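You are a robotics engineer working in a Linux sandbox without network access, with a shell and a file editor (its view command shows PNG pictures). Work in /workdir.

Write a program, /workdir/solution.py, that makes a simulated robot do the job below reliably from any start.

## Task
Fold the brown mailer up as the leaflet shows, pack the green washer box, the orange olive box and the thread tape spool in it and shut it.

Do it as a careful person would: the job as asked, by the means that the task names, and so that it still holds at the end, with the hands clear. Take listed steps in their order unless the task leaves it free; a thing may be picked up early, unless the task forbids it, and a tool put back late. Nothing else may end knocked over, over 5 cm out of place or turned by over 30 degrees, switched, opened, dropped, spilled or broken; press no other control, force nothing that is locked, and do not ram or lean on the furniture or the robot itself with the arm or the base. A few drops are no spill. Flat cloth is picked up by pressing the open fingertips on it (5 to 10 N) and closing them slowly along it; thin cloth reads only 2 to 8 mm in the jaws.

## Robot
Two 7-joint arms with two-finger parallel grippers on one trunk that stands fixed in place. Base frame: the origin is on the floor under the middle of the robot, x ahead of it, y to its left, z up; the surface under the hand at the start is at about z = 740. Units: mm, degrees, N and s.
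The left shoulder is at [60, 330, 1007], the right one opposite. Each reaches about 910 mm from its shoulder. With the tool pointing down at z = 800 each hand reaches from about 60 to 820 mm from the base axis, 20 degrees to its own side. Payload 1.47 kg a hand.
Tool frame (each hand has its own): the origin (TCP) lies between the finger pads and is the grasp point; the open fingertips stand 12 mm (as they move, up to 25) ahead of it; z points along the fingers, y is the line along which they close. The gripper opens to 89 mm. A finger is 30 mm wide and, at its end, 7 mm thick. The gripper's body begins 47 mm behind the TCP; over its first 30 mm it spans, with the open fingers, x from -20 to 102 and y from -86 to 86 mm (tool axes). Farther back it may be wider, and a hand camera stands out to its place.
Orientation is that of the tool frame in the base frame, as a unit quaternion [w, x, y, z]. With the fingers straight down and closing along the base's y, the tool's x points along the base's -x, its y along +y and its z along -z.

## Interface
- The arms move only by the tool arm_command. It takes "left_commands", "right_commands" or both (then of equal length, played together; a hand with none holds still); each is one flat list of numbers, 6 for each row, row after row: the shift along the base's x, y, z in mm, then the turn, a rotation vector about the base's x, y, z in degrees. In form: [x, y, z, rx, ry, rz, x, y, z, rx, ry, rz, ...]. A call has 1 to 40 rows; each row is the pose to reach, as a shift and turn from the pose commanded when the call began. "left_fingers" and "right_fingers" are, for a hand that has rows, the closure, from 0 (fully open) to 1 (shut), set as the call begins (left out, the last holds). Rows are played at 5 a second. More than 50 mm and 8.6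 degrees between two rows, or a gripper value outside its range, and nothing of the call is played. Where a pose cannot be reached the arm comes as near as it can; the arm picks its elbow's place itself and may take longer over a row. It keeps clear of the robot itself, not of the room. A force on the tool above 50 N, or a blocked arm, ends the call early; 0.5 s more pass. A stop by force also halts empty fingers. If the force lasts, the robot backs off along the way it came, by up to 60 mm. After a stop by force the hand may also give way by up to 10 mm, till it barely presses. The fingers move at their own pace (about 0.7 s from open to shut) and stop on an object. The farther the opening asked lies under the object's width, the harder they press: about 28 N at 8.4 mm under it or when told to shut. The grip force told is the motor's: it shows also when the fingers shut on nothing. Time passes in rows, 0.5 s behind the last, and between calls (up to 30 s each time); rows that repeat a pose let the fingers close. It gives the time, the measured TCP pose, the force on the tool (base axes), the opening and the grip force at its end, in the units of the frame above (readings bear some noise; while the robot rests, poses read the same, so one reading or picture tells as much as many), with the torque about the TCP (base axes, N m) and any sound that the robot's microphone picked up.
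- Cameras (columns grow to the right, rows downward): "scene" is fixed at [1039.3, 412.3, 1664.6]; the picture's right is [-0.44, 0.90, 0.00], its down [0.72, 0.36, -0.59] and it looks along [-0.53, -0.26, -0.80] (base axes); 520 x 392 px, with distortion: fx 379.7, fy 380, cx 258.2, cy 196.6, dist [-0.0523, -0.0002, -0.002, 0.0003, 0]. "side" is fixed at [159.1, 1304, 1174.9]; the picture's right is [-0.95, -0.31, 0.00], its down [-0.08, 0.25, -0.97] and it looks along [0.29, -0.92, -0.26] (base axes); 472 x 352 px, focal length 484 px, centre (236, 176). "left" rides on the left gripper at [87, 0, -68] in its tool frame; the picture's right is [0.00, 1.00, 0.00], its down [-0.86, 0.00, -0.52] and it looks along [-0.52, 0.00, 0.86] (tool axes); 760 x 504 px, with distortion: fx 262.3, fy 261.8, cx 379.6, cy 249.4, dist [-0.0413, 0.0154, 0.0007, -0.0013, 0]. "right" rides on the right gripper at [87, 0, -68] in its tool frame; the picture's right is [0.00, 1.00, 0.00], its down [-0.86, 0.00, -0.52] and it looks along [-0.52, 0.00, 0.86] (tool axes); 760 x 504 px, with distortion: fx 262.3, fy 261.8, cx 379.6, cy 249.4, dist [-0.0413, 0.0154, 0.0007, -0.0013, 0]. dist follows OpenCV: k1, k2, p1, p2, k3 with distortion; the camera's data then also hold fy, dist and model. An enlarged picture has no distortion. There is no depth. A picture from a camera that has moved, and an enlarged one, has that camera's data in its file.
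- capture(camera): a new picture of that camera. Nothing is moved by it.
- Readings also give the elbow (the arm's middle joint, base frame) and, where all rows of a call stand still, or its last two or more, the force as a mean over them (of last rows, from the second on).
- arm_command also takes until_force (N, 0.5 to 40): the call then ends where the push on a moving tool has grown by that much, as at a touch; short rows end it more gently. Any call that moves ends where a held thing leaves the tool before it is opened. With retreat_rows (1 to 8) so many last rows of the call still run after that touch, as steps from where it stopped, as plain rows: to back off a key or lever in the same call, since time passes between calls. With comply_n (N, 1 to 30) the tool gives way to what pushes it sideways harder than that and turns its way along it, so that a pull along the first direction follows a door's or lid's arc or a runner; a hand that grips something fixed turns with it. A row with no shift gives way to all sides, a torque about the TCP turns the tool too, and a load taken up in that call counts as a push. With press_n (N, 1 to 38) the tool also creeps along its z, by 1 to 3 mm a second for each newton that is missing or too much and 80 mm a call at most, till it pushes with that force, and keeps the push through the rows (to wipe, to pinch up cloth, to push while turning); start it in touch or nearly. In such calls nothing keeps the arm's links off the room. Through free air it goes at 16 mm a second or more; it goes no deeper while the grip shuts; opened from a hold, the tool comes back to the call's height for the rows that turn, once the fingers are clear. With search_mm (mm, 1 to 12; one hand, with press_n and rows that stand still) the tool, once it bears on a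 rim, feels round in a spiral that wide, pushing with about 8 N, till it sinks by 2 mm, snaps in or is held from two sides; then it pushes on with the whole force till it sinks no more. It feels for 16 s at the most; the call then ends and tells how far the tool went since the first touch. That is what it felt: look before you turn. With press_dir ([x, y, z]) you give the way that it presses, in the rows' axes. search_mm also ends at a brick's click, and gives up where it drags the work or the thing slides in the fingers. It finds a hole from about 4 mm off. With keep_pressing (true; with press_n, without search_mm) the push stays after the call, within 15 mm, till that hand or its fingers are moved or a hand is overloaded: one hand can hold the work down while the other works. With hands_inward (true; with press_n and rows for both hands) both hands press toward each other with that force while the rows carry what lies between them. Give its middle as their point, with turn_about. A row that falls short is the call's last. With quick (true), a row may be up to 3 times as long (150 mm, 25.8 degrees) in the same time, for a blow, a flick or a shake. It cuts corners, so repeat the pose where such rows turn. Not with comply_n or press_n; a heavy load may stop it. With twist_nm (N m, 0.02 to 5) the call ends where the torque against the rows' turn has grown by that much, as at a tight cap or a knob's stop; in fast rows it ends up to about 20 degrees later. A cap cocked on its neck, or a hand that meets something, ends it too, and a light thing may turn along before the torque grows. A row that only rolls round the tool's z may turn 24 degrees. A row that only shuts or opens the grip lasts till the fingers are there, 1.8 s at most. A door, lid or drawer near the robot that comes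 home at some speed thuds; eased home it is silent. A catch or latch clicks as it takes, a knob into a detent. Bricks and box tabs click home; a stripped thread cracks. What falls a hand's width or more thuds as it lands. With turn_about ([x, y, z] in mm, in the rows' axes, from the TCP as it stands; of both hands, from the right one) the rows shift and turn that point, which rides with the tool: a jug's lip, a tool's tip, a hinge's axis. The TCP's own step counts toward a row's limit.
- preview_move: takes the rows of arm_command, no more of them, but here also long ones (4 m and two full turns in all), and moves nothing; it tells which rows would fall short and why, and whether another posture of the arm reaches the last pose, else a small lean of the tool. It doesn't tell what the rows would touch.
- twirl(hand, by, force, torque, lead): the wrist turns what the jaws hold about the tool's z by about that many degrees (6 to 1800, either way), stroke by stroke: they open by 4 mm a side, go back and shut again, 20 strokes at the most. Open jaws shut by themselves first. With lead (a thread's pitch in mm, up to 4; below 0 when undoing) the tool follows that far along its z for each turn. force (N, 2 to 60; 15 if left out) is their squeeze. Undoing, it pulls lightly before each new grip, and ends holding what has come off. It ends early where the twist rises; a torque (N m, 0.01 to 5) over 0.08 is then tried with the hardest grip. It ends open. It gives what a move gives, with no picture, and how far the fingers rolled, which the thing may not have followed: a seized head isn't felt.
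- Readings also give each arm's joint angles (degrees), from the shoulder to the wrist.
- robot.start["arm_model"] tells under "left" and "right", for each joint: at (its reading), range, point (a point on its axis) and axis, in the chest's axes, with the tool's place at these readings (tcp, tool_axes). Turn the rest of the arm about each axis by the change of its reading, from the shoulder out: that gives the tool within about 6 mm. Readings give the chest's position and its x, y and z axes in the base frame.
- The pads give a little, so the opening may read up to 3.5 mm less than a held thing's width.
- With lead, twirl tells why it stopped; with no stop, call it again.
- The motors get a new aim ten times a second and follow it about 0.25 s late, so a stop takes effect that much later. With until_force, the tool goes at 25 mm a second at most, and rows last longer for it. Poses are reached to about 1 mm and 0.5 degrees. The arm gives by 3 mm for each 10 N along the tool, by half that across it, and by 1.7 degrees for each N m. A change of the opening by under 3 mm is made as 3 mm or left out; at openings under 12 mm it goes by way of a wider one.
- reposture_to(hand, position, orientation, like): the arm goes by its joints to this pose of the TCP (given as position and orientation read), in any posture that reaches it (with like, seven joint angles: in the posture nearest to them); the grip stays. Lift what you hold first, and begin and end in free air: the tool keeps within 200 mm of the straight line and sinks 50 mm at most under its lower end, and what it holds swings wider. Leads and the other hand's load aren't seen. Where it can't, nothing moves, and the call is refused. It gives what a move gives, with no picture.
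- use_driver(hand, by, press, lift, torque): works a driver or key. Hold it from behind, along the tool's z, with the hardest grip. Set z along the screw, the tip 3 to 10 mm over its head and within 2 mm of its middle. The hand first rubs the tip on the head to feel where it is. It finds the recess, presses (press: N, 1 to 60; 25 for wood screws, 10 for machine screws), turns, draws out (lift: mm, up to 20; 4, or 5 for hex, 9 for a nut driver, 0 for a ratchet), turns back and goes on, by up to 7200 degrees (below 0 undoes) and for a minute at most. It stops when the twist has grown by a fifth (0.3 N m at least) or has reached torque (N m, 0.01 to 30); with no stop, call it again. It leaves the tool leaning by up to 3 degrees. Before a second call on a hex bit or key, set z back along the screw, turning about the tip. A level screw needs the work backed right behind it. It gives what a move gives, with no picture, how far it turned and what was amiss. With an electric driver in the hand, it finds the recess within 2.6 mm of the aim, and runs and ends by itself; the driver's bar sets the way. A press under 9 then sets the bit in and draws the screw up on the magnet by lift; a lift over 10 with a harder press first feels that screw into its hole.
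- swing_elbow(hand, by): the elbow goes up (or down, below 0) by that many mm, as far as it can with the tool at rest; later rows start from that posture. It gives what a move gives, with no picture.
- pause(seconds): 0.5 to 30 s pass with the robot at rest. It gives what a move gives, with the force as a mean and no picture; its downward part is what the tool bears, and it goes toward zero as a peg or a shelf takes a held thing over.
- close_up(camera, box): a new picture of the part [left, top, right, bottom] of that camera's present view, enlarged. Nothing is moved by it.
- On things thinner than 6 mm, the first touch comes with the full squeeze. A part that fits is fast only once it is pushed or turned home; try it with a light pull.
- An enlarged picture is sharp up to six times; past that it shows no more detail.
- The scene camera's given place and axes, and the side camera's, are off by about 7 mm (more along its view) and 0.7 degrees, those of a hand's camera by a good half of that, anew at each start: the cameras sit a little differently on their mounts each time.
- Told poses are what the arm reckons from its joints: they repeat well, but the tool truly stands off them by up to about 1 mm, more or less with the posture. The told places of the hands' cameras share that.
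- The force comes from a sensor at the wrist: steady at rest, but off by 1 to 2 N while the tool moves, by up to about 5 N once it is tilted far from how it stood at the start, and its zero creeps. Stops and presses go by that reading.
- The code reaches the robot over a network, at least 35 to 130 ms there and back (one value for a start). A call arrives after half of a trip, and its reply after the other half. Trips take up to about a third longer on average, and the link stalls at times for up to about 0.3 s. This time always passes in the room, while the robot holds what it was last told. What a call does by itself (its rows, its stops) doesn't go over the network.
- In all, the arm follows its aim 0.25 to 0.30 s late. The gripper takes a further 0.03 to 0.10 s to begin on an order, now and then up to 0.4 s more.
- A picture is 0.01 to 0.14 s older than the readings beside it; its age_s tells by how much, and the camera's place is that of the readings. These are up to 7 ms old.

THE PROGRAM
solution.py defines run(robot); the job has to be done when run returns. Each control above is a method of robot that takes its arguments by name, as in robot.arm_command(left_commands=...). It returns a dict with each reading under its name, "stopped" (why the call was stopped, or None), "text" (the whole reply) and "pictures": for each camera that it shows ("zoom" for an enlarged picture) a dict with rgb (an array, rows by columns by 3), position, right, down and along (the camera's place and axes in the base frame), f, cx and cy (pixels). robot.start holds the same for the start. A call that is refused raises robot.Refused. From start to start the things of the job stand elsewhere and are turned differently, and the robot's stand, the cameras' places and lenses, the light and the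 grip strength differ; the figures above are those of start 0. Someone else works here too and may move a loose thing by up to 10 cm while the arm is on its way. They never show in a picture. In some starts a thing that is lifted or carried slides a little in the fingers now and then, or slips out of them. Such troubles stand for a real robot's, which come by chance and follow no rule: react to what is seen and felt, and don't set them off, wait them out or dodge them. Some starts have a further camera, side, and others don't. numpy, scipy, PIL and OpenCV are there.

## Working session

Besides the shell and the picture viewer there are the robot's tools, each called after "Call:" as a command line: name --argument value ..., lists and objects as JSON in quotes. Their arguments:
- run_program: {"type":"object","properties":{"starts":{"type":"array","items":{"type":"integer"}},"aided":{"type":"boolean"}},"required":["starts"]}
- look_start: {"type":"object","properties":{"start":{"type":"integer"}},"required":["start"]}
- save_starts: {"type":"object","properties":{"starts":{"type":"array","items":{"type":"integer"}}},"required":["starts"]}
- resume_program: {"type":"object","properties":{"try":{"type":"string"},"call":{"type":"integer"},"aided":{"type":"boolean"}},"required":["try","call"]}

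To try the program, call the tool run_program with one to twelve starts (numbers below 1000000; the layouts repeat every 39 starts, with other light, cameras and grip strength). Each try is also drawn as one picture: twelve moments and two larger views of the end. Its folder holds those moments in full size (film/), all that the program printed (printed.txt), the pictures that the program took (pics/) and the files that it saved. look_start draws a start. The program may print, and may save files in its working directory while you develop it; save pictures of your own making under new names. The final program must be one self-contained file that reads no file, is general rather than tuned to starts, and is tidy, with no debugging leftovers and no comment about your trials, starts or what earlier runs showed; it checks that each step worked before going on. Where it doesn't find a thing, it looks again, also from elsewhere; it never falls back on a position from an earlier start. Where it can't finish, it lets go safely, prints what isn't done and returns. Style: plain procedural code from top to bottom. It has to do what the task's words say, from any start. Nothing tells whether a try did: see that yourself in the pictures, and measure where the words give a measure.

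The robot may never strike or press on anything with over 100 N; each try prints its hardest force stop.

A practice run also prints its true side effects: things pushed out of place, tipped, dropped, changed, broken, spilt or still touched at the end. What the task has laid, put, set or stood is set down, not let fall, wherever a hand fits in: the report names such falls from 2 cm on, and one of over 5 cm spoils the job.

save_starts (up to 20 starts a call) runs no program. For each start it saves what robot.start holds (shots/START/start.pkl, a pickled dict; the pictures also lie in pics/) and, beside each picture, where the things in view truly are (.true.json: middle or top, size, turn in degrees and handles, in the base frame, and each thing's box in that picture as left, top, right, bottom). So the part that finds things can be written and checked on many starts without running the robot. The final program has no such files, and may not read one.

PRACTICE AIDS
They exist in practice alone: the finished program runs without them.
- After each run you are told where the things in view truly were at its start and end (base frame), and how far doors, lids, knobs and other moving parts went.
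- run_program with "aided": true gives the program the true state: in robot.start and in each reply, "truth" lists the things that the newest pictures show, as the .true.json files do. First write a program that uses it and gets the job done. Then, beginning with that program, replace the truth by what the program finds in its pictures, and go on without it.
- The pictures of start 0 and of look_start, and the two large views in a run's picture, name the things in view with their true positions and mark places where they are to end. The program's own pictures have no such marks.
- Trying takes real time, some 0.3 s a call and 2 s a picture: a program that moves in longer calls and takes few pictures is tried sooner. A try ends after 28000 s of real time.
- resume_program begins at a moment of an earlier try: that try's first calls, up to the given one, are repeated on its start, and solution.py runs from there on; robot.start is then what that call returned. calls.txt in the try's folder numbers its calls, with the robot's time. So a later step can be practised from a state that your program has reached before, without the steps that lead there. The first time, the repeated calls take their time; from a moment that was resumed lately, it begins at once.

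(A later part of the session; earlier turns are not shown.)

```bash
cd /workdir; for r in 020 021 022 023 024 025 026 027 028 029 030; do echo "--- $r"; sed -n '/^def exp/,$p' runs/${r}_start16/solution.py | cut -c1-200; done | grep -v "setup(\|^def exp" | head -150; grep -ah "ANG" runs/02[1-6]_start16/printed.txt | sed 's/ [LR]\(inwa\|wato\|ouwa\)=\(-\?[0-9]\)\b//g' | cut -c1-170 | head -40
```

```text
--- 020
    slide_blank(frame(410,0,-90))
    snap('slid',size=260,take=True)
    if state['mailer'][0,3]>425: slide_blank(frame(408,0,-90));snap('slid',size=260,take=True)
    if state['mailer'][0,3]>430: raise Failed('drag')
    raise_front()
    crease_front()
    snap('front',size=200,take=True)
    if fold['back wall']<35: raise Failed('back')
    crease_back()
    snap('back',size=200,take=True,cams=('side','scene'))
--- 021
    crease_front()
    snap('front',size=200,take=True)
    crease_back()
    snap('back',size=200,take=True,cams=('side','scene'))
--- 022
    aim['right']=front_grip(35,-1)
    print(np.round(where('right')-aim['right'],2));aim['right']=where('right')
    crease_walls()
    let_go_front('right')
    snap('creased',size=200)
    hold_front('right')
    snap('held',size=200)
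    fold_ears('left')
    snap('ears',size=200,cams=('scene',))
    roll_side('left')
    snap('rolled',size=150,cams=('side','scene'))
--- 023
    crease_walls()
    let_go_front('right')
    snap('creased',size=200)
    hold_front('right')
    fold_ears('left')
    snap('left ears',size=200)
    let_go_front('right');go({'right':shifted('right',[150,0,30])})
    hold_front('left')
    fold_ears('right')
    snap('ears',size=200)
    pinch_ears('right')
    let_go_front('left')
    roll_side('left')
    set_jaws('right',30);lift('right',110)
    snap('free',size=150,cams=('side','scene'))
    if opening('left')<13:
        roll_side('right')
    for h in HANDS: set_jaws(h,30)
    go({h:shifted(h,[SIGN[h]*0,-20,120]) for h in HANDS})
    snap('rolled',size=150,cams=('side','scene'))
--- 024
    crease_walls()
    let_go_front('right')
    hold_front('right')
    fold_ears('left')
    let_go_front('right');go({'right':shifted('right',[150,0,30])})
    hold_front('left')
    fold_ears('right')
    pinch_ears('right')
    let_go_front('left')
    open_lid_wide()
    snap('wide',size=200)
    roll_side('left')
--- 025
    hand='left';s=-1;cam=('scene',)
    def jaws(u, z, rise, width, lean=6):
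        inward = np.array([-s * sin(rise), 0, cos(rise)])
        along = np.array([-s * cos(rise), 0, -sin(rise)]) * cos(lean) + Y * sin(lean)
        return on('base', np.array([s * u, -27, z]) + inward * width / 2, along, Y, ahead=tips(width))
    for width, z in ((46, 32), (36, 22), (36,8)):
        move({hand: jaws(96, z, 90, width)}, jaws={hand: width}, rest=2, mm=6)
        show(f'close{width}')
        snap(f'close{width}', at=(s * 80, 0, 40), size=120, cams=cam)
    for width in (24,16):
        move({hand: jaws(95.5, 7, 90, width)}, jaws={hand: width}, rest=3, mm=3)
        show(f'close{width}')
        snap(f'close{width}', at=(s * 80, 0, 40), size=120, cams=cam)
    move({hand: jaws(94.8, 7, 90, 9.7)}, jaws={hand: 0}, rest=4)
    show('squeezed')
    snap('squeezed', at=(s * 80, 0, 40), size=120, cams=cam)
    set_jaws(hand, 22)
    show('test')
    snap('test', at=(s * 80, 0, 40), size=120, cams=cam)
    set_jaws(hand, 0)
    show('again')
    snap('again', at=(s * 80, 0, 40), size=120, cams=cam)
--- 026
    set_jaws('right',30)
    snap('released',size=150,cams=('side',))
    lift('right',110)
    snap('released',size=150,cams=('side','scene'))
    roll_side('right')
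    for h in HANDS: set_jaws(h,30)
    go({h:[shifted(h,[0,0,90]),shifted(h,[SIGN[h]*120,-30,170])] for h in HANDS})
    snap('done',size=150,cams=('side','scene','left','right'))
--- 027
    fold.update({n:90 for n in CREASES if 'lid' not in n and 'tuck' not in n});fold.update({'back wall':88,'lid':-12})
    hold_rim('right')
    crease_tuck('left')
    crease_wing('left')
    hold_rim('left')
    let_go_rim('right')
    crease_wing('right')
    snap('ready',at=(0,40,130),size=170,cams=('side','scene'))
    shut_lid('right')
--- 028
    fold.update({n:90 for n in CREASES if 'lid' not in n and 'tuck' not in n});fold.update({'back wall':88,'lid':-12})
    hold_wall('right')
    crease_tuck('left')
    crease_wing('left')
    hold_wall('left')
    let_go_wall('right')
    fold['lid']=-5
    crease_wing('right')
    let_go_wall('left')
    hold_rim('left')
    snap('ready',at=(0,40,130),size=170,cams=('side','scene'))
    if abs(state['T']['brown mailer']['yaw']+89)>4: return
    shut_lid('right')
--- 029
    fold.update({n:90 for n in CREASES if 'lid' not in n and 'tuck' not in n});fold.update({'back wall':89,'lid':-11})
    seat_walls()
    hold_wall('right')
    crease_tuck('left')
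    crease_wing('left')
    hold_wall('left')
    let_go_wall('right')
    crease_wing('right')
    let_go_wall('left')
    hold_rim('left')
    snap('ready',at=(0,40,130),size=170,cams=('side','scene'))
    if abs(state['T']['brown mailer']['yaw']+89)>4: return
    shut_lid('right')
--- 030
    fold.update({n:90 for n in CREASES if 'lid' not in n and 'tuck' not in n});fold.update({'back wall':89,'lid':-11,'tuck flap':60})
    leave_wing('left')
    snap('wing', at=(-60, 50, 120), size=130, cams=('scene',))
    hold_wall('left')
    let_go_wall('right')
    crease_wing('right')
    let_go_wall('left')
    hold_rim('left')
    if min(state['T'][f'brown mailer right lid wing']['now'],90)<85: return
    shut_lid('right')
held   ANG bawa=35 frwa=63 ([419.0, 0.0, 741.0], -89.0, 0)
push130   ANG bawa=35 frwa=130 ([419.0, -1.0, 741.0], -89.0, 0)
push145   ANG bawa=35 frwa=142 Lfrea=-13 Rfrea=-13 ([419.0, -1.0, 741.0], -88.0, 0)
push155   ANG bawa=35 frwa=149 Lfrea=-34 Rfrea=-34 ([420.0, -1.0, 741.0], -88.0, 0)
push163   ANG bawa=35 frwa=158 Lfrea=-69 Rfrea=-69 ([420.0, -1.0, 741.0], -88.0, 0)
front   ANG bawa=35 frwa=90 Lfrea=-34 Rfrea=-34 ([420.0, -1.0, 741.0], -88.0, 0)
wing   ANG bawa=35 frwa=90 Lfrea=-34 ([420.0, -1.0, 741.0], -88.0, 0)
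page90   ANG bawa=81 frwa=90 li=9 Rfrea=-34 ([410.0, -1.0, 742.0], -89.0, 0)
page118   ANG bawa=107 frwa=90 li=12 Rfrea=-34 ([407.0, -1.0, 742.0], -88.0, 0)
page145   ANG bawa=137 frwa=90 li=-16 Rbaea=-2 Rfrea=-34 Rliwi=3 ([413.0, -1.0, 741.0], -86.0, 0)
page163   ANG bawa=146 frwa=90 li=-22 Rbaea=-18 Rfrea=-34 Rliwi=4 ([413.0, 0.0, 745.0], -86.0, 2)
back   ANG bawa=76 li=-12 Rbaea=-10 ([410.0, 4.0, 741.0], -93.0, 0)
front138   ANG bawa=37 frwa=138 Lfrea=-3 Rfrea=-3 ([419.0, 0.0, 742.0], -89.0, 0)
page138   ANG bawa=133 frwa=50 li=-10 ([417.0, 1.0, 741.0], -88.0, 0)
creased   ANG bawa=61 frwa=72 ([419.0, 0.0, 741.0], -89.0, 0)
held   ANG bawa=58 frwa=90 ([419.0, -1.0, 742.0], -89.0, 0)
left back ear 30   ANG bawa=79 frwa=90 Lbaea=26 ([418.0, -1.0, 742.0], -88.0, 0)
left back ear 90   ANG bawa=80 frwa=90 Lbaea=88 ([419.0, -2.0, 742.0], -89.0, 0)
left back ear 150   ANG bawa=60 frwa=90 Lbaea=140 ([420.0, -2.0, 742.0], -89.0, 0)
left front ear 30   ANG bawa=59 frwa=90 Lbaea=75 Lfrea=28 ([421.0, -2.0, 742.0], -89.0, 0)
left front ear 90   ANG bawa=59 frwa=90 Lbaea=75 Lfrea=88 ([420.0, -2.0, 742.0], -89.0, 0)
left front ear 150   ANG bawa=57 frwa=90 Lbaea=75 Lfrea=150 ([420.0, -2.0, 742.0], -89.0, 0)
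ears   ANG bawa=57 frwa=90 Lbaea=68 Lfrea=82 ([420.0, -2.0, 742.0], -89.0, 0)
under   ANG bawa=56 frwa=88 Lfrea=82 ([419.0, -18.0, 758.0], -89.0, 6)
(136, 58, 40)   ANG bawa=56 frwa=90 Lbaea=68 Lfrea=86 Linwa=12 Louwa=52 Lwato=67 ([422.0, -4.0, 744.0], -89.0, 2)
(96.5, 52, 40)   ANG bawa=56 frwa=90 Lbaea=88 Lfrea=89 Louwa=85 Lwato=57 ([421.0, -4.0, 744.0], -89.0, 2)
(96, 45, 68)   ANG bawa=57 frwa=90 Lbaea=95 Lfrea=90 Linwa=48 Louwa=90 Lwato=51 ([421.0, -4.0, 744.0], -89.0, 1)
(96, 42, 90)   ANG bawa=57 frwa=89 Lbaea=92 Lfrea=90 Linwa=84 Louwa=90 Lwato=39 ([420.0, -4.0, 743.0], -89.0, 1)
close48   ANG bawa=58 frwa=90 Lbaea=88 Lfrea=89 Linwa=101 Louwa=88 Lwato=34 ([420.0, -3.0, 743.0], -89.0, 1)
close36   ANG bawa=59 frwa=90 Lbaea=89 Lfrea=89 Linwa=109 Louwa=89 Lwato=32 ([420.0, -2.0, 743.0], -89.0, 1)
close26   ANG bawa=60 frwa=90 Lbaea=90 Lfrea=90 Linwa=112 Louwa=90 Lwato=34 ([420.0, -2.0, 743.0], -89.0, 1)
close17   ANG bawa=61 frwa=89 Lbaea=90 Lfrea=90 Linwa=112 Louwa=90 Lwato=37 ([421.0, 0.0, 743.0], -89.0, 1)
squeezed   ANG bawa=62 frwa=89 Lbaea=90 Lfrea=90 Linwa=113 Louwa=90 Lwato=38 ([421.0, 2.0, 743.0], -89.0, 1)
rolled   ANG bawa=62 frwa=89 Lbaea=76 Lfrea=86 Linwa=68 Louwa=49 Lwato=35 ([420.0, -1.0, 746.0], -89.0, 2)
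front138   ANG bawa=37 frwa=138 Lfrea=-3 Rfrea=-3 ([419.0, 0.0, 742.0], -89.0, 0)
page148   ANG frwa=50 Lbaea=-5 li=-7 ([417.0, 0.0, 741.0], -88.0, 0)
returned   ANG bawa=75 frwa=50 li=-4 ([418.0, 0.0, 742.0], -89.0, 0)
released   ANG bawa=68 frwa=50 ([418.0, 0.0, 742.0], -89.0, 0)
creased   ANG bawa=65 frwa=72 ([419.0, 0.0, 741.0], -88.0, 0)
left ears   ANG bawa=57 frwa=90 Lbaea=77 Lfrea=80 ([419.0, -2.0, 742.0], -89.0, 0)
```

```bash
cd /workdir && ls -la && cat core.py
```

```text
total 296
drwxr-xr-x  9 agent agent  4096 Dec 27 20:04 .
drwxr-xr-x 22 root  root   4096 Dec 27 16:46 ..
drwxr-xr-x  2 agent agent  4096 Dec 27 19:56 __pycache__
drwxr-xr-x  2 agent agent  4096 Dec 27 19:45 bak
-rw-r--r--  1 agent agent  1440 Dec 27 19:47 c1.py
-rw-r--r--  1 agent agent  1016 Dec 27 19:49 c2.py
-rw-r--r--  1 agent agent  9447 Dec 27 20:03 core.py
-rw-r--r--  1 agent agent  4857 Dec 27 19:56 dbg.py
-rw-r--r--  1 agent agent  1181 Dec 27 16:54 e1.py
-rw-r--r--  1 agent agent  1645 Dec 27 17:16 e2.py
-rw-r--r--  1 agent agent  1180 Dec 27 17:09 e3.py
-rw-r--r--  1 agent agent  1541 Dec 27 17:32 e4.py
-rw-r--r--  1 agent agent   919 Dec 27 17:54 e5.py
-rw-r--r--  1 agent agent   420 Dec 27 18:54 e6.py
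-rw-r--r--  1 agent agent   351 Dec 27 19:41 e7.py
-rw-r--r--  1 agent agent   221 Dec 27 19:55 e8.py
-rw-r--r--  1 agent agent  6470 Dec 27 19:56 fake.py
-rw-r--r--  1 agent agent  4237 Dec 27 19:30 geo.py
-rw-r--r--  1 agent agent   428 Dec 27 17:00 k1.py
-rw-r--r--  1 agent agent  1160 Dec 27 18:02 k2.py
-rw-r--r--  1 agent agent   819 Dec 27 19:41 k3.py
-rw-r--r--  1 agent agent   502 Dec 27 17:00 kin.py
-rwxr-xr-x  1 agent agent   477 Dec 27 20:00 last.sh
-rw-r--r--  1 agent agent 10316 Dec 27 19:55 lay.py
-rw-r--r--  1 agent agent  9273 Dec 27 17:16 lib0.py
-rwxr-xr-x  1 agent agent    88 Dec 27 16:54 mk.sh
-rw-r--r--  1 agent agent  9081 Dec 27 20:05 o1
-rw-r--r--  1 agent agent 10006 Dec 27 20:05 o2
drwxr-xr-x  2 agent agent  4096 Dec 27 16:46 pics
-rw-r--r--  1 agent agent   528 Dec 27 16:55 r1.py
-rw-r--r--  1 agent agent  2007 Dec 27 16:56 r2.py
drwxr-xr-x 37 agent agent  4096 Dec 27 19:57 runs
-rw-r--r--  1 agent agent 13951 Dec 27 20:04 see.py
drwxr-xr-x 42 agent agent  4096 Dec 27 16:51 shots
-rw-r--r--  1 agent agent 37374 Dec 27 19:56 solution.py
drwxr-xr-x  3 agent agent  4096 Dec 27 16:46 start0
-rw-r--r--  1 agent agent 10377 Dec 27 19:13 steps.py
-rw-r--r--  1 agent agent  5357 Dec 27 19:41 steps2.py
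-rw-r--r--  1 agent agent   921 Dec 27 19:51 t1.py
-rw-r--r--  1 agent agent   776 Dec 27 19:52 t2.py
-rw-r--r--  1 agent agent  1698 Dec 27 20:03 t3.py
-rw-r--r--  1 agent agent   909 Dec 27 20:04 t4.py
-rw-r--r--  1 agent agent   730 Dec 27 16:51 tools_truth.py
drwxr-xr-x  2 agent agent  4096 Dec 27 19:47 v
import cv2
import numpy as np
from scipy.optimize import least_squares
from scipy.spatial.transform import Rotation

HANDS = ('left', 'right')
SIGN = {'left': -1, 'right': 1}
OTHER = {'left': 'right', 'right': 'left'}
X, Y, Z = np.eye(3)
TABLE = 740.0
CARD = 3.0

# The flat blank, about the middle of its base, x to its right and y toward the lid.
# A crease: the panel it hangs on, its outward direction and its distance from the middle.
CREASES = {'front wall': ('base', -Y, 56.5), 'back wall': ('base', Y, 56.5),
           'lid': ('back wall', Y, 125.6), 'tuck flap': ('lid', Y, 235.0)}
OUTLINES = {'base': [(-93.3, -56.5), (93.3, -56.5), (93.3, 56.5), (-93.3, 56.5)],
            'front wall': [(-90, -125.3), (90, -125.3), (90, -56.5), (-90, -56.5)],
            'back wall': [(-90, 56.5), (90, 56.5), (90, 125.6), (-90, 125.6)],
            'lid': [(-82, 125.6), (82, 125.6), (82, 235), (-82, 235)],
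            'tuck flap': [(-76, 235), (76, 235), (76, 286), (65, 297), (-65, 297), (-76, 286)]}
EAR = [(90, 59.6), (137.5, 59.6), (141.5, 63.5), (141.5, 108.4), (117.3, 121.9), (90, 123.6)]
WING = [(82, 128), (100.8, 133.6), (117, 145.4), (130.8, 160.6), (141, 175), (141, 207.4), (82, 228.4)]
for side, sign in SIGN.items():
    for part, parent, at, outline in (
            ('front ear', 'front wall', 90.0, [(x, -y) for x, y in EAR]),
            ('back ear', 'back wall', 90.0, EAR),
            ('outer wall', 'base', 93.3, [(93.3, -58), (162.4, -58), (162.4, 58), (93.3, 58)]),
            ('wall top', f'{side} outer wall', 162.4, [(162.4, -56), (169.1, -54), (169.1, 54), (162.4, 56)]),
            ('inner wall', f'{side} wall top', 169.1, [(169.1, -54), (235.5, -51), (235.5, 51), (169.1, 54)]),
            ('lid wing', 'lid', 82.0, WING)):
        CREASES[f'{side} {part}'] = parent, sign * X, at
        OUTLINES[f'{side} {part}'] = [(sign * x, y) for x, y in outline]

PIVOT = np.array([0, 55.0, 0])

# The things to pack, by length and width.
THINGS = {'thread tape spool': (52, 52), 'orange olive box': (56, 42), 'green washer box': (62, 40)}
THING_HEIGHT = 16.0

LINKS = np.array([[0, 0, 0], [0, 0, 0], [0, 0, 293], [52.5, 0, 0], [-77.5, 0, 342.5], [0, 0, 0], [-76, 0, 97], [0, 0, 150]])
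LIMITS = np.array([[-175, 175], [-116, 118], [-175, 175], [-3, 181], [-175, 175], [-95, 178], [-175, 175]])

CELL = 3.0
GRID = np.dstack(np.meshgrid(np.arange(150, 1000, CELL), np.arange(-750, 750, CELL), indexing='ij'))
RING = np.uint8(np.abs(np.hypot(*np.mgrid[-7:8, -7:8]) * CELL - 19) < 1.6)

state = {}
things = {}
aim = {}
fold = {}


class Failed(Exception):
    pass


# ---------------------------------------------------------------- geometry

def sin(a):
    return np.sin(np.radians(a))


def cos(a):
    return np.cos(np.radians(a))


def unit(v):
    return np.asarray(v, float) / np.linalg.norm(v)


def rot(v):
    return cv2.Rodrigues(np.radians(np.asarray(v, float)))[0]


def rotvec(R):
    return Rotation.from_matrix(R).as_rotvec(degrees=True)


def pose(p, R=np.eye(3)):
    T = np.eye(4)
    T[:3, :3], T[:3, 3] = R, p
    return T


def lying(x, y, yaw, z=TABLE + CARD / 2):
    return pose([x, y, z], rot(Z * yaw))


def place_of(T):
    return np.array([T[0, 3], T[1, 3], np.degrees(np.arctan2(T[1, 0], T[0, 0]))])


def apply(T, points):
    return np.asarray(points, float) @ T[:3, :3].T + T[:3, 3]


def turn_about(point, v):
    R = rot(v)
    return pose(point - R @ point, R)


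def between(A, B, t):
    return pose(A[:3, 3] + (B[:3, 3] - A[:3, 3]) * t, rot(rotvec(B[:3, :3] @ A[:3, :3].T) * t) @ A[:3, :3])


def panel(name, angles={}, mailer=None):
    """Takes flat-blank coordinates of a panel to the base frame."""
    if name == 'base':
        return state['mailer'] if mailer is None else mailer
    parent, out, at = CREASES[name]
    return panel(parent, angles, mailer) @ turn_about(out * at, np.cross(out, Z) * angles.get(name, fold[name]))


def tool(point, z, x, ahead=0.0):
    """The tool pose that points along z, its camera toward x, with the point that far ahead of the TCP."""
    z = unit(z)
    x = unit(x - z * (x @ z))
    return pose(np.asarray(point, float) - ahead * z, np.column_stack([x, np.cross(z, x), z]))


def tips(opening):
    """How far the fingertips stand ahead of the TCP."""
    return 12 + 55 * (np.sqrt(1 - (opening / 110 - 0.15) ** 2) - 0.752)


def joints_for(hand, T, elbow=0.0, seeds=None):
    """Joint angles that reach a pose, and their margin to the limits."""
    best = None
    for seed in seeds or [[35, 15, elbow, 100, 0, 65, roll] for roll in (0, 120, -120)]:
        q = np.array(seed, float)
        for _ in range(60):
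            p, R, axes, points = np.array([60, -330.0 * SIGN[hand], 1007]), np.eye(3), [], []
            for i in range(7):
                p, axis = p + R @ LINKS[i], Y if i % 2 else Z * SIGN[hand]
                axes.append(R @ axis)
                points.append(p)
                R = R @ rot(axis * q[i])
            p = p + R @ LINKS[7]
            error = np.r_[(T[:3, 3] - p) / 300, np.radians(rotvec(T[:3, :3] @ (R * [-1, -1, 1]).T))]
            if np.linalg.norm(error) < 1e-4:
                break
            J = np.hstack([np.cross(axes, p - np.array(points)) / 300, axes]).T
            J[:, 2] = 0
            step = np.degrees(J.T @ np.linalg.solve(J @ J.T + 1e-3 * np.eye(6), error))
            q += step * min(1, 25 / np.abs(step).max())
        q[[0, 4, 6]] = (q[[0, 4, 6]] + 180) % 360 - 180
        margin = min((q - LIMITS[:, 0]).min(), (LIMITS[:, 1] - q).min()) - 1000 * np.linalg.norm(error)
        if best is None or margin > best[1]:
            best = q, margin
        if margin > 10:
            break
    return best


# ---------------------------------------------------------------- moving

def where(hand):
    w, x, y, z = state['reply'][hand + '_orientation']
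    return pose(state['reply'][hand + '_position'], Rotation.from_quat([x, y, z, w]).as_matrix())


def opening(hand):
    return state['reply'][hand + '_opening']


def force(hand):
    reply = state['reply']
    return np.array(reply.get(hand + '_mean force', reply[hand + '_wrist_force']))


def move(paths, mm=40.0, deg=8.0, jaws={}, rest=0, holding=False, **options):
    """Plays the hands' paths together, that fast a row; jaws are openings. Returns why it stopped, if it did."""
    paths = {h: [aim[h]] + (list(p) if isinstance(p, list) else [p]) for h, p in paths.items()}
    rows = {h: [] for h in paths}
    for i in range(1, max(map(len, paths.values()))):
        legs = {h: (p[min(i, len(p)) - 1], p[min(i, len(p) - 1)]) for h, p in paths.items()}
        count = max(max(np.linalg.norm(B[:3, 3] - A[:3, 3]) / mm, np.linalg.norm(rotvec(B[:3, :3] @ A[:3, :3].T)) / deg, 1)
                    for A, B in legs.values())
        count = int(np.ceil(count - 1e-6))
        for h, (A, B) in legs.items():
            rows[h] += [between(A, B, (k + 1) / count) for k in range(count)]
    rows = {h: r + r[-1:] * rest for h, r in rows.items()}
    while any(rows.values()):
        count = min([40] + [k for h, r in rows.items() for k, T in enumerate(r)
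                            if np.linalg.norm(rotvec(T[:3, :3] @ aim[h][:3, :3].T)) > 165])
        call = {h + '_fingers': float(np.clip(1 - w / 88.8, 0, 1)) for h, w in jaws.items()}
        for h, r in rows.items():
            call[h + '_commands'] = [round(float(v), 3) for T in r[:count]
                                     for v in (*(T[:3, 3] - aim[h][:3, 3]), *rotvec(T[:3, :3] @ aim[h][:3, :3].T))]
        reply = state['reply'] = state['robot'].arm_command(**call, **options)
        why = reply['stopped'] or ('out of reach' if 'out of reach' in reply['text'] else None)
        note(reply)
        for h, r in rows.items():
            aim[h] = where(h) if why or 'press_n' in options else r[:count][-1]
        if why and 'left the tool' in why and not holding:
            done = max(0, int(why.split('row ')[1].split()[0]) - 2)
            return move({h: r[done:] for h, r in rows.items()}, **options)
        if why:
            return why
        rows, jaws = {h: r[count:] for h, r in rows.items()}, {}
    return None


def go(paths, **options):
    """A move that has to arrive."""
    why = move(paths, **options)
    if why:
        raise Failed(f'a move was cut short: {why}')


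def set_jaws(hand, width):
    go({hand: aim[hand]}, jaws={hand: width}, rest=3)


def shifted(hand, shift):
    """The hand's aim, shifted along the mailer's axes."""
    return pose(aim[hand][:3, 3] + state['mailer'][:3, :3] @ np.asarray(shift, float), aim[hand][:3, :3])


def swing_to(hand, T, width=None, elbow=0.0):
    """Goes by the joints to a pose in free air, in a posture that leaves room for what follows."""
    q = np.clip(joints_for(hand, T, elbow)[0], LIMITS[:, 0], LIMITS[:, 1])
    x, y, z, w = Rotation.from_matrix(T[:3, :3]).as_quat().tolist()
    state['reply'] = state['robot'].reposture_to(hand=hand, position=T[:3, 3].tolist(), orientation=[w, x, y, z], like=q.tolist())
    note(state['reply'])
    if state['reply']['stopped']:
        aim[hand] = where(hand)
        raise Failed(f"a swing was cut short: {state['reply']['stopped']}")
    aim[hand] = T
    if width is not None:
        set_jaws(hand, width)


def begin(robot):
    state.update(robot=robot, reply=robot.start, casts={}, mounts={h: np.zeros(6) for h in HANDS})
    aim.update({h: where(h) for h in HANDS})
    fold.update({name: 0.0 for name in CREASES})
```

```bash
cd /workdir && cat see.py
```

```text
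# ---------------------------------------------------------------- seeing

def ramp_up(values, low, high):
    return np.clip((values - low) / (high - low), 0, 1)


def project(view, points, mount=None):
    mount = state['mounts'][view['hand']] if mount is None else mount
    camera = view['pose'] @ pose(mount[:3], rot(mount[3:]))
    local = (np.asarray(points, float) - camera[:3, 3]) @ camera[:3, :3]
    return local[..., :2] / np.maximum(local[..., 2:], 10) * view['focal'] + view['centre']


def sample(field, pixels):
    pixels = np.asarray(pixels, np.float32)
    return cv2.remap(field, pixels[..., 0], pixels[..., 1], cv2.INTER_LINEAR, borderValue=(np.nan,) * 4)


def from_above(view, field, z=TABLE):
    """A field of the picture laid onto the table's grid."""
    return sample(view[field], project(view, np.dstack([GRID, np.full(GRID.shape[:2], z)])))


def at_place(grid, place):
    return grid[tuple(np.clip(np.int32((place[:2] - GRID[0, 0]) / CELL), 0, np.array(grid.shape) - 1))]


def view_of(hand, picture):
    """A picture without distortion, with its colours told against the table's."""
    focal, centre = np.array([picture['f'], picture.get('fy', picture['f'])]), np.array([picture['cx'], picture['cy']])
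    lens = np.array([[focal[0], 0, centre[0]], [0, focal[1], centre[1]], [0, 0, 1]])
    rgb = cv2.undistort(picture['rgb'], lens, picture.get('dist', np.zeros(5)))
    rgb = cv2.GaussianBlur(rgb.astype(np.float32), (0, 0), 0.7) + 4
    red, green, blue = np.log(rgb).transpose(2, 0, 1)
    view = {'hand': hand, 'focal': focal, 'centre': centre, 'light': green,
            'pose': pose(picture['position'], np.column_stack([picture[k] for k in ('right', 'down', 'along')])),
            'hue': np.dstack([red - blue, 2 * green - red - blue, green])}
    if hand not in state['casts']:
        hues = from_above(view, 'hue')[(np.abs(GRID - [600, 0]) < [170, 400]).all(2)]
        hues = hues[hues[:, 2] > np.nanmedian(hues[:, 2]) - 0.4]
        state['casts'][hand] = np.median(hues[np.abs(hues[:, 0] - np.percentile(hues[:, 0], 25)) < 0.1], 0)
    warm, verdant, light = (view['hue'] - state['casts'][hand]).astype(np.float32).transpose(2, 0, 1)
    orange = ramp_up(warm - 3 * verdant, 0.35, 0.6) * ramp_up(warm, 0.3, 0.5)
    card = ramp_up(warm, 0.22, 0.38) * (1 - orange)
    hidden = ramp_up(-light, 0.7, 1.0) * (1 - ramp_up(np.hypot(warm, verdant), 0.25, 0.4))
    around = cv2.medianBlur(np.uint8(np.clip(rgb[::4, ::4, 1], 0, 255)), 31)
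    bare = np.float32((np.abs(warm) < 0.15) & (np.abs(verdant) < 0.12) & (light > -0.7))
    view.update({'warm': warm, 'bare': bare, 'card': card, 'hidden': hidden, 'fit': 2 * card - 1 + hidden,
                 'brown': rgb[..., 0] - rgb[..., 2] * np.float32(np.exp(state['casts'][hand][0])),
                 'bright': ramp_up(green - np.log(cv2.resize(around, green.shape[::-1]) + np.float32(1)), 0.03, 0.15),
                 'orange olive box': orange,
                 'green washer box': ramp_up(verdant - np.maximum(warm, 0), 0.15, 0.4),
                 'thread tape spool': ramp_up(-warm, 0.12, 0.3) * ramp_up(-verdant, -0.1, 0)})
    return view


def look(*hands):
    return [view_of(h, seen(state['robot'].capture(camera=h))['pictures'][h]) for h in hands]


def covered(shape, bodies):
    """The part of a picture that these convex bodies, given by their corners' pixels, cover."""
    mask = np.zeros(shape, np.float32)
    for corners in bodies:
        cv2.fillConvexPoly(mask, cv2.convexHull(np.int32(corners * 16)), 1, shift=4)
    return mask


def climb(score, values, steps, rounds):
    """The values near these with the best score, found in ever smaller steps."""
    values, best = np.array(values, float), score(values)
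    for scale in 0.5 ** np.arange(rounds):
        better = True
        while better:
            better = False
            for step in np.vstack([np.diag(steps), -np.diag(steps)]) * scale:
                value = score(values + step)
                if value > best:
                    values, best, better = values + step, value, True
    return best, values


def panels_at(values, free):
    """Every panel's pose, for the mailer's place followed by the angles of the free creases."""
    angles, poses = dict(fold, **dict(zip(free, values[3:]))), {'base': lying(*values[:3])}
    for name, (parent, out, at) in CREASES.items():
        poses[name] = poses[parent] @ turn_about(out * at, np.array([out[1], -out[0], 0]) * angles[name])
    return poses


def slabs(poses):
    return [apply(poses[name], [(x, y, z) for x, y in outline for z in (-CARD / 2, CARD / 2)]) for name, outline in OUTLINES.items()]


def rough_fit(views, guesses, free=()):
    fields = [cv2.resize(v['fit'], None, fx=1 / 3, fy=1 / 3, interpolation=cv2.INTER_AREA) for v in views]

    def score(values):
        bodies = slabs(panels_at(values, free))
        corners, cuts = np.vstack(bodies), np.cumsum([len(b) for b in bodies])[:-1]
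        return sum((field * covered(field.shape, np.split((project(view, corners) - 1) / 3, cuts))).sum()
                   for view, field in zip(views, fields))

    steps = np.array([16, 16, 8] + [12] * len(free))
    tries = [climb(score, guess, steps * 2, 2) for guess in guesses]
    return climb(score, max(tries, key=lambda t: t[0])[1], steps / 2, 3)[1]


def outline_matches(view, poses, reach):
    """Points on the model's outline, each with its normal in the picture and the card's edge found along it, if any."""
    mask = covered(view['card'].shape, [project(view, body) for body in slabs(poses)])
    offsets = np.arange(-reach - 3, reach + 3.1, 0.5)
    matches = {}
    for name, outline in OUTLINES.items():
        corners = np.c_[outline, np.zeros(len(outline))]
        sides = [(a + (b - a) * t, unit(b - a)) for a, b in zip(corners, np.roll(corners, -1, 0))
                 for t in (np.arange(np.linalg.norm(b - a) // 6) + 0.5) / (np.linalg.norm(b - a) // 6)]
        points, tangents = np.array(sides).transpose(1, 0, 2)
        pixels, ahead, middle, upper = (project(view, apply(poses[name], p))
                                        for p in (points, points + tangents, corners.mean(0), points + Z))
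        normals = (ahead - pixels)[:, ::-1] * [1, -1]
        normals *= np.sign(((pixels - middle) * normals).sum(1, keepdims=True)) / (np.linalg.norm(normals, axis=1, keepdims=True) + 1e-9)
        points[:, 2] = np.sign(((upper - pixels) * normals).sum(1)) * CARD / 2
        pixels = project(view, apply(poses[name], points))
        lines = pixels[:, None] + offsets[:, None] * normals[:, None]
        card, brown = sample(view['card'], lines), sample(view['brown'], lines)
        open_to_view = (sample(mask, lines)[:, offsets > 2].max(1) == 0) & (sample(view['hidden'], lines).mean(1) < 0.2)
        steps = np.nan_to_num(card[:, :-8] - card[:, 8:]) * ramp_up(brown[:, :-8] - brown[:, 8:], 0, 200) ** 0.3
        found = np.full(len(points), np.nan)
        for i, k in enumerate(np.clip(steps.argmax(1) + 4, 6, len(offsets) - 7)):
            if card[i, k - 6] > 0.6 and card[i, k + 6] < 0.4 and brown[i, k - 6] > brown[i, k + 6]:
                found[i] = offsets[k - 6] - 0.25 + ramp_up(brown[i, k - 6:k + 7], brown[i, k + 6], brown[i, k - 6]).sum() / 2
        matches[name] = tuple(a[open_to_view] for a in (points, normals, (pixels * normals).sum(1) + found))
    return matches


def misses(view, poses, matches, mount=None):
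    """How many pixels the model's outline lies outside the edges that were found."""
    points = np.vstack([apply(poses[name], m[0]) for name, m in matches.items()])
    normals, edges = (np.concatenate([m[k] for m in matches.values()]) for k in (1, 2))
    return (project(view, points, mount) * normals).sum(1) - edges


def fine_fit(views, values, free=()):
    """The values that lay the model's outline on the card's edges, and the share of it that meets them."""
    for reach in (8, 4, 3):
        matches = [outline_matches(v, panels_at(values, free), reach) for v in views]

        def errors(trial):
            poses = panels_at(trial, free)
            return np.concatenate([misses(v, poses, m) for v, m in zip(views, matches)])

        values = least_squares(lambda t: np.r_[np.nan_to_num(errors(t)), (t - values) * 0.1], values, loss='soft_l1', max_nfev=8).x
    return values, (np.abs(errors(values)) < 2).sum() / max(len(errors(values)), 60)


def blank_guesses(views):
    card = np.nan_to_num(np.fmax.reduce([from_above(v, 'card') for v in views]))
    middle = GRID.reshape(-1, 2)[cv2.GaussianBlur(card, (0, 0), 80 / CELL).argmax()]
    return [(*(middle - rot(Z * yaw)[:2, 1] * 50), yaw) for yaw in range(-180, 180, 45)]


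def calibrate(pairs):
    """Finds how the hands' cameras sit on their mounts, from pairs of views of the flat blank."""
    places = [rough_fit(views, blank_guesses(views)) for views in pairs]
    values = np.r_[np.zeros(12), np.ravel(places)]
    for reach in (10, 6, 3, 3):
        matches = [[outline_matches(v, panels_at(p, ()), reach) for v in views] for views, p in zip(pairs, places)]

        def errors(trial):
            mounts, parts = dict(zip(HANDS, trial[:12].reshape(2, 6))), [trial[:12] / ([3] * 3 + [0.3] * 3 + [3] * 3 + [0.3] * 3)]
            for views, found, place in zip(pairs, matches, trial[12:].reshape(-1, 3)):
                poses = panels_at(place, ())
                parts += [misses(v, poses, m, mounts[v['hand']]) for v, m in zip(views, found)]
            return np.nan_to_num(np.concatenate(parts))

        values = least_squares(errors, values, loss='soft_l1', max_nfev=8).x
        state['mounts'], places = dict(zip(HANDS, values[:12].reshape(2, 6))), values[12:].reshape(-1, 3)
    return places[-1]


def find_edge(views):
    """The x of the table's near edge."""
    steps = []
    for view in views:
        rows = np.arange(220, 520.0)
        points = np.dstack([*np.meshgrid(rows, np.arange(-330, 500, 6.0), indexing='ij'), np.full((len(rows), 139), TABLE)])
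        pixels = project(view, points)
        warm, light = (cv2.blur(sample(view[k], pixels), (3, 1)) for k in ('warm', 'light'))
        step = np.abs(light[6:] - light[:-6]) + 2 * (warm[:-6] - warm[6:])
        beyond = np.roll(sample(view['bare'], pixels), -12, 0)[3:-3] > 0.5
        steps.append(np.where(beyond & (warm[:-6] < 0.35), np.clip(step, -0.5, 0.5), 0))
    strength = np.nansum(np.hstack(steps), 1)
    return rows[3:-3][np.convolve(strength, np.ones(3), 'same').argmax()]


def map_table(views):
    """Notes where the table is, as far as the work reaches back, and where it is bare."""
    bare, card = (np.nan_to_num(np.fmax.reduce([from_above(v, k) for v in views])) > 0.5 for k in ('bare', 'card'))
    near = np.abs(GRID[..., 0] - state['edge'] - 235) < 235
    parts = cv2.connectedComponents(cv2.morphologyEx(np.uint8((bare | card) & near), cv2.MORPH_OPEN, np.ones((5, 5))))[1]
    largest = np.argwhere(parts == np.bincount(parts[parts > 0]).argmax())
    state['table'] = cv2.erode(covered(bare.shape, [largest[:, ::-1]]), np.ones((9, 15)))
    state['bare'] = bare * state['table']


def thing_score(name, view, place, floor):
    """How well a thing fits there: its sides show its colour, its top that colour or a glare, and it lies free."""
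    length, width = THINGS[name]
    turns = np.arange(0, 360, 20)
    shape = np.c_[cos(turns), sin(turns)] if length == width else np.array([[1, 1], [1, -1], [-1, 1], [-1, -1]])
    top, foot, middle, wide = (project(view, apply(lying(*place, floor + z), np.c_[shape * [length, width] * size, shape[:, 0] * 0]))
                               for z, size in ((THING_HEIGHT, 0.5), (0, 0.5), (THING_HEIGHT, 0.22), (THING_HEIGHT / 2, 0.85)))
    low, high = np.clip([wide.min(0) - 8, wide.max(0) + 8], 0, view['card'].shape[::-1]).astype(int)
    if (high - low < 4).any() or not at_place(state['table'], place):
        return -1.0
    tint, bright, hidden, light = (view[k][low[1]:high[1], low[0]:high[0]] for k in (name, 'bright', 'hidden', 'light'))
    hole, face, body, zone = (covered(tint.shape, [np.vstack(parts) - low]) for parts in ([middle], [top], [top, foot], [top, foot, wide]))
    gain = (body - face) * (3 * tint - 1 + hidden * (1 - tint)) - (zone - body) * tint
    if length == width:
        white = (light * (face - hole)).sum() / ((face - hole).sum() + 1)
        gain += (face - hole) * (0.6 * bright - tint - 2 * ramp_up(white - light, 0.1, 0.4)) + 3 * hole * (ramp_up(white - light, 0.05, 0.4) - 0.3)
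    else:
        gain += face * (np.maximum(tint, 0.6 * bright) - 0.25)
    return gain.sum() / max(cv2.contourArea(cv2.convexHull(np.float32(np.vstack([top, foot])))), 100)


def find_thing(name, views, floor=TABLE):
    """A thing's place (x, y, yaw) on the table or on the mailer's floor, or None."""
    best = 0.0, None
    for view in views:
        tint = np.nan_to_num(from_above(view, name, floor + THING_HEIGHT / 2))
        blobs = cv2.GaussianBlur(tint, (0, 0), 14 / CELL) - 2 * cv2.GaussianBlur(tint, (0, 0), 45 / CELL)
        if THINGS[name][0] == THINGS[name][1]:
            light = from_above(view, 'light', floor + THING_HEIGHT)
            rings = cv2.erode(light, RING) - cv2.GaussianBlur(light, (0, 0), 5 / CELL)
            blobs = np.fmax(blobs, rings)
        blobs *= state['table']
        peaks = np.argwhere((blobs == cv2.dilate(blobs, np.ones((25, 25)))) & (blobs > 0.003))

        def score(place):
            return thing_score(name, view, place, floor)

        for peak in sorted(map(tuple, peaks), key=lambda p: -blobs[p])[:4]:
            guesses = [(*(GRID[peak] + [dx, dy]), yaw) for dx in (-20, 0, 20) for dy in (-20, 0, 20) for yaw in range(0, 180, 30)]
            for guess in sorted(guesses, key=score)[-3:]:
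                best = max(best, climb(score, guess, [8, 8, 16], 4), key=lambda t: t[0])
    state['best'] = best[0]
    return best[1] if best[0] > (0.42 if THINGS[name][0] == THINGS[name][1] else 0.25) else None
```

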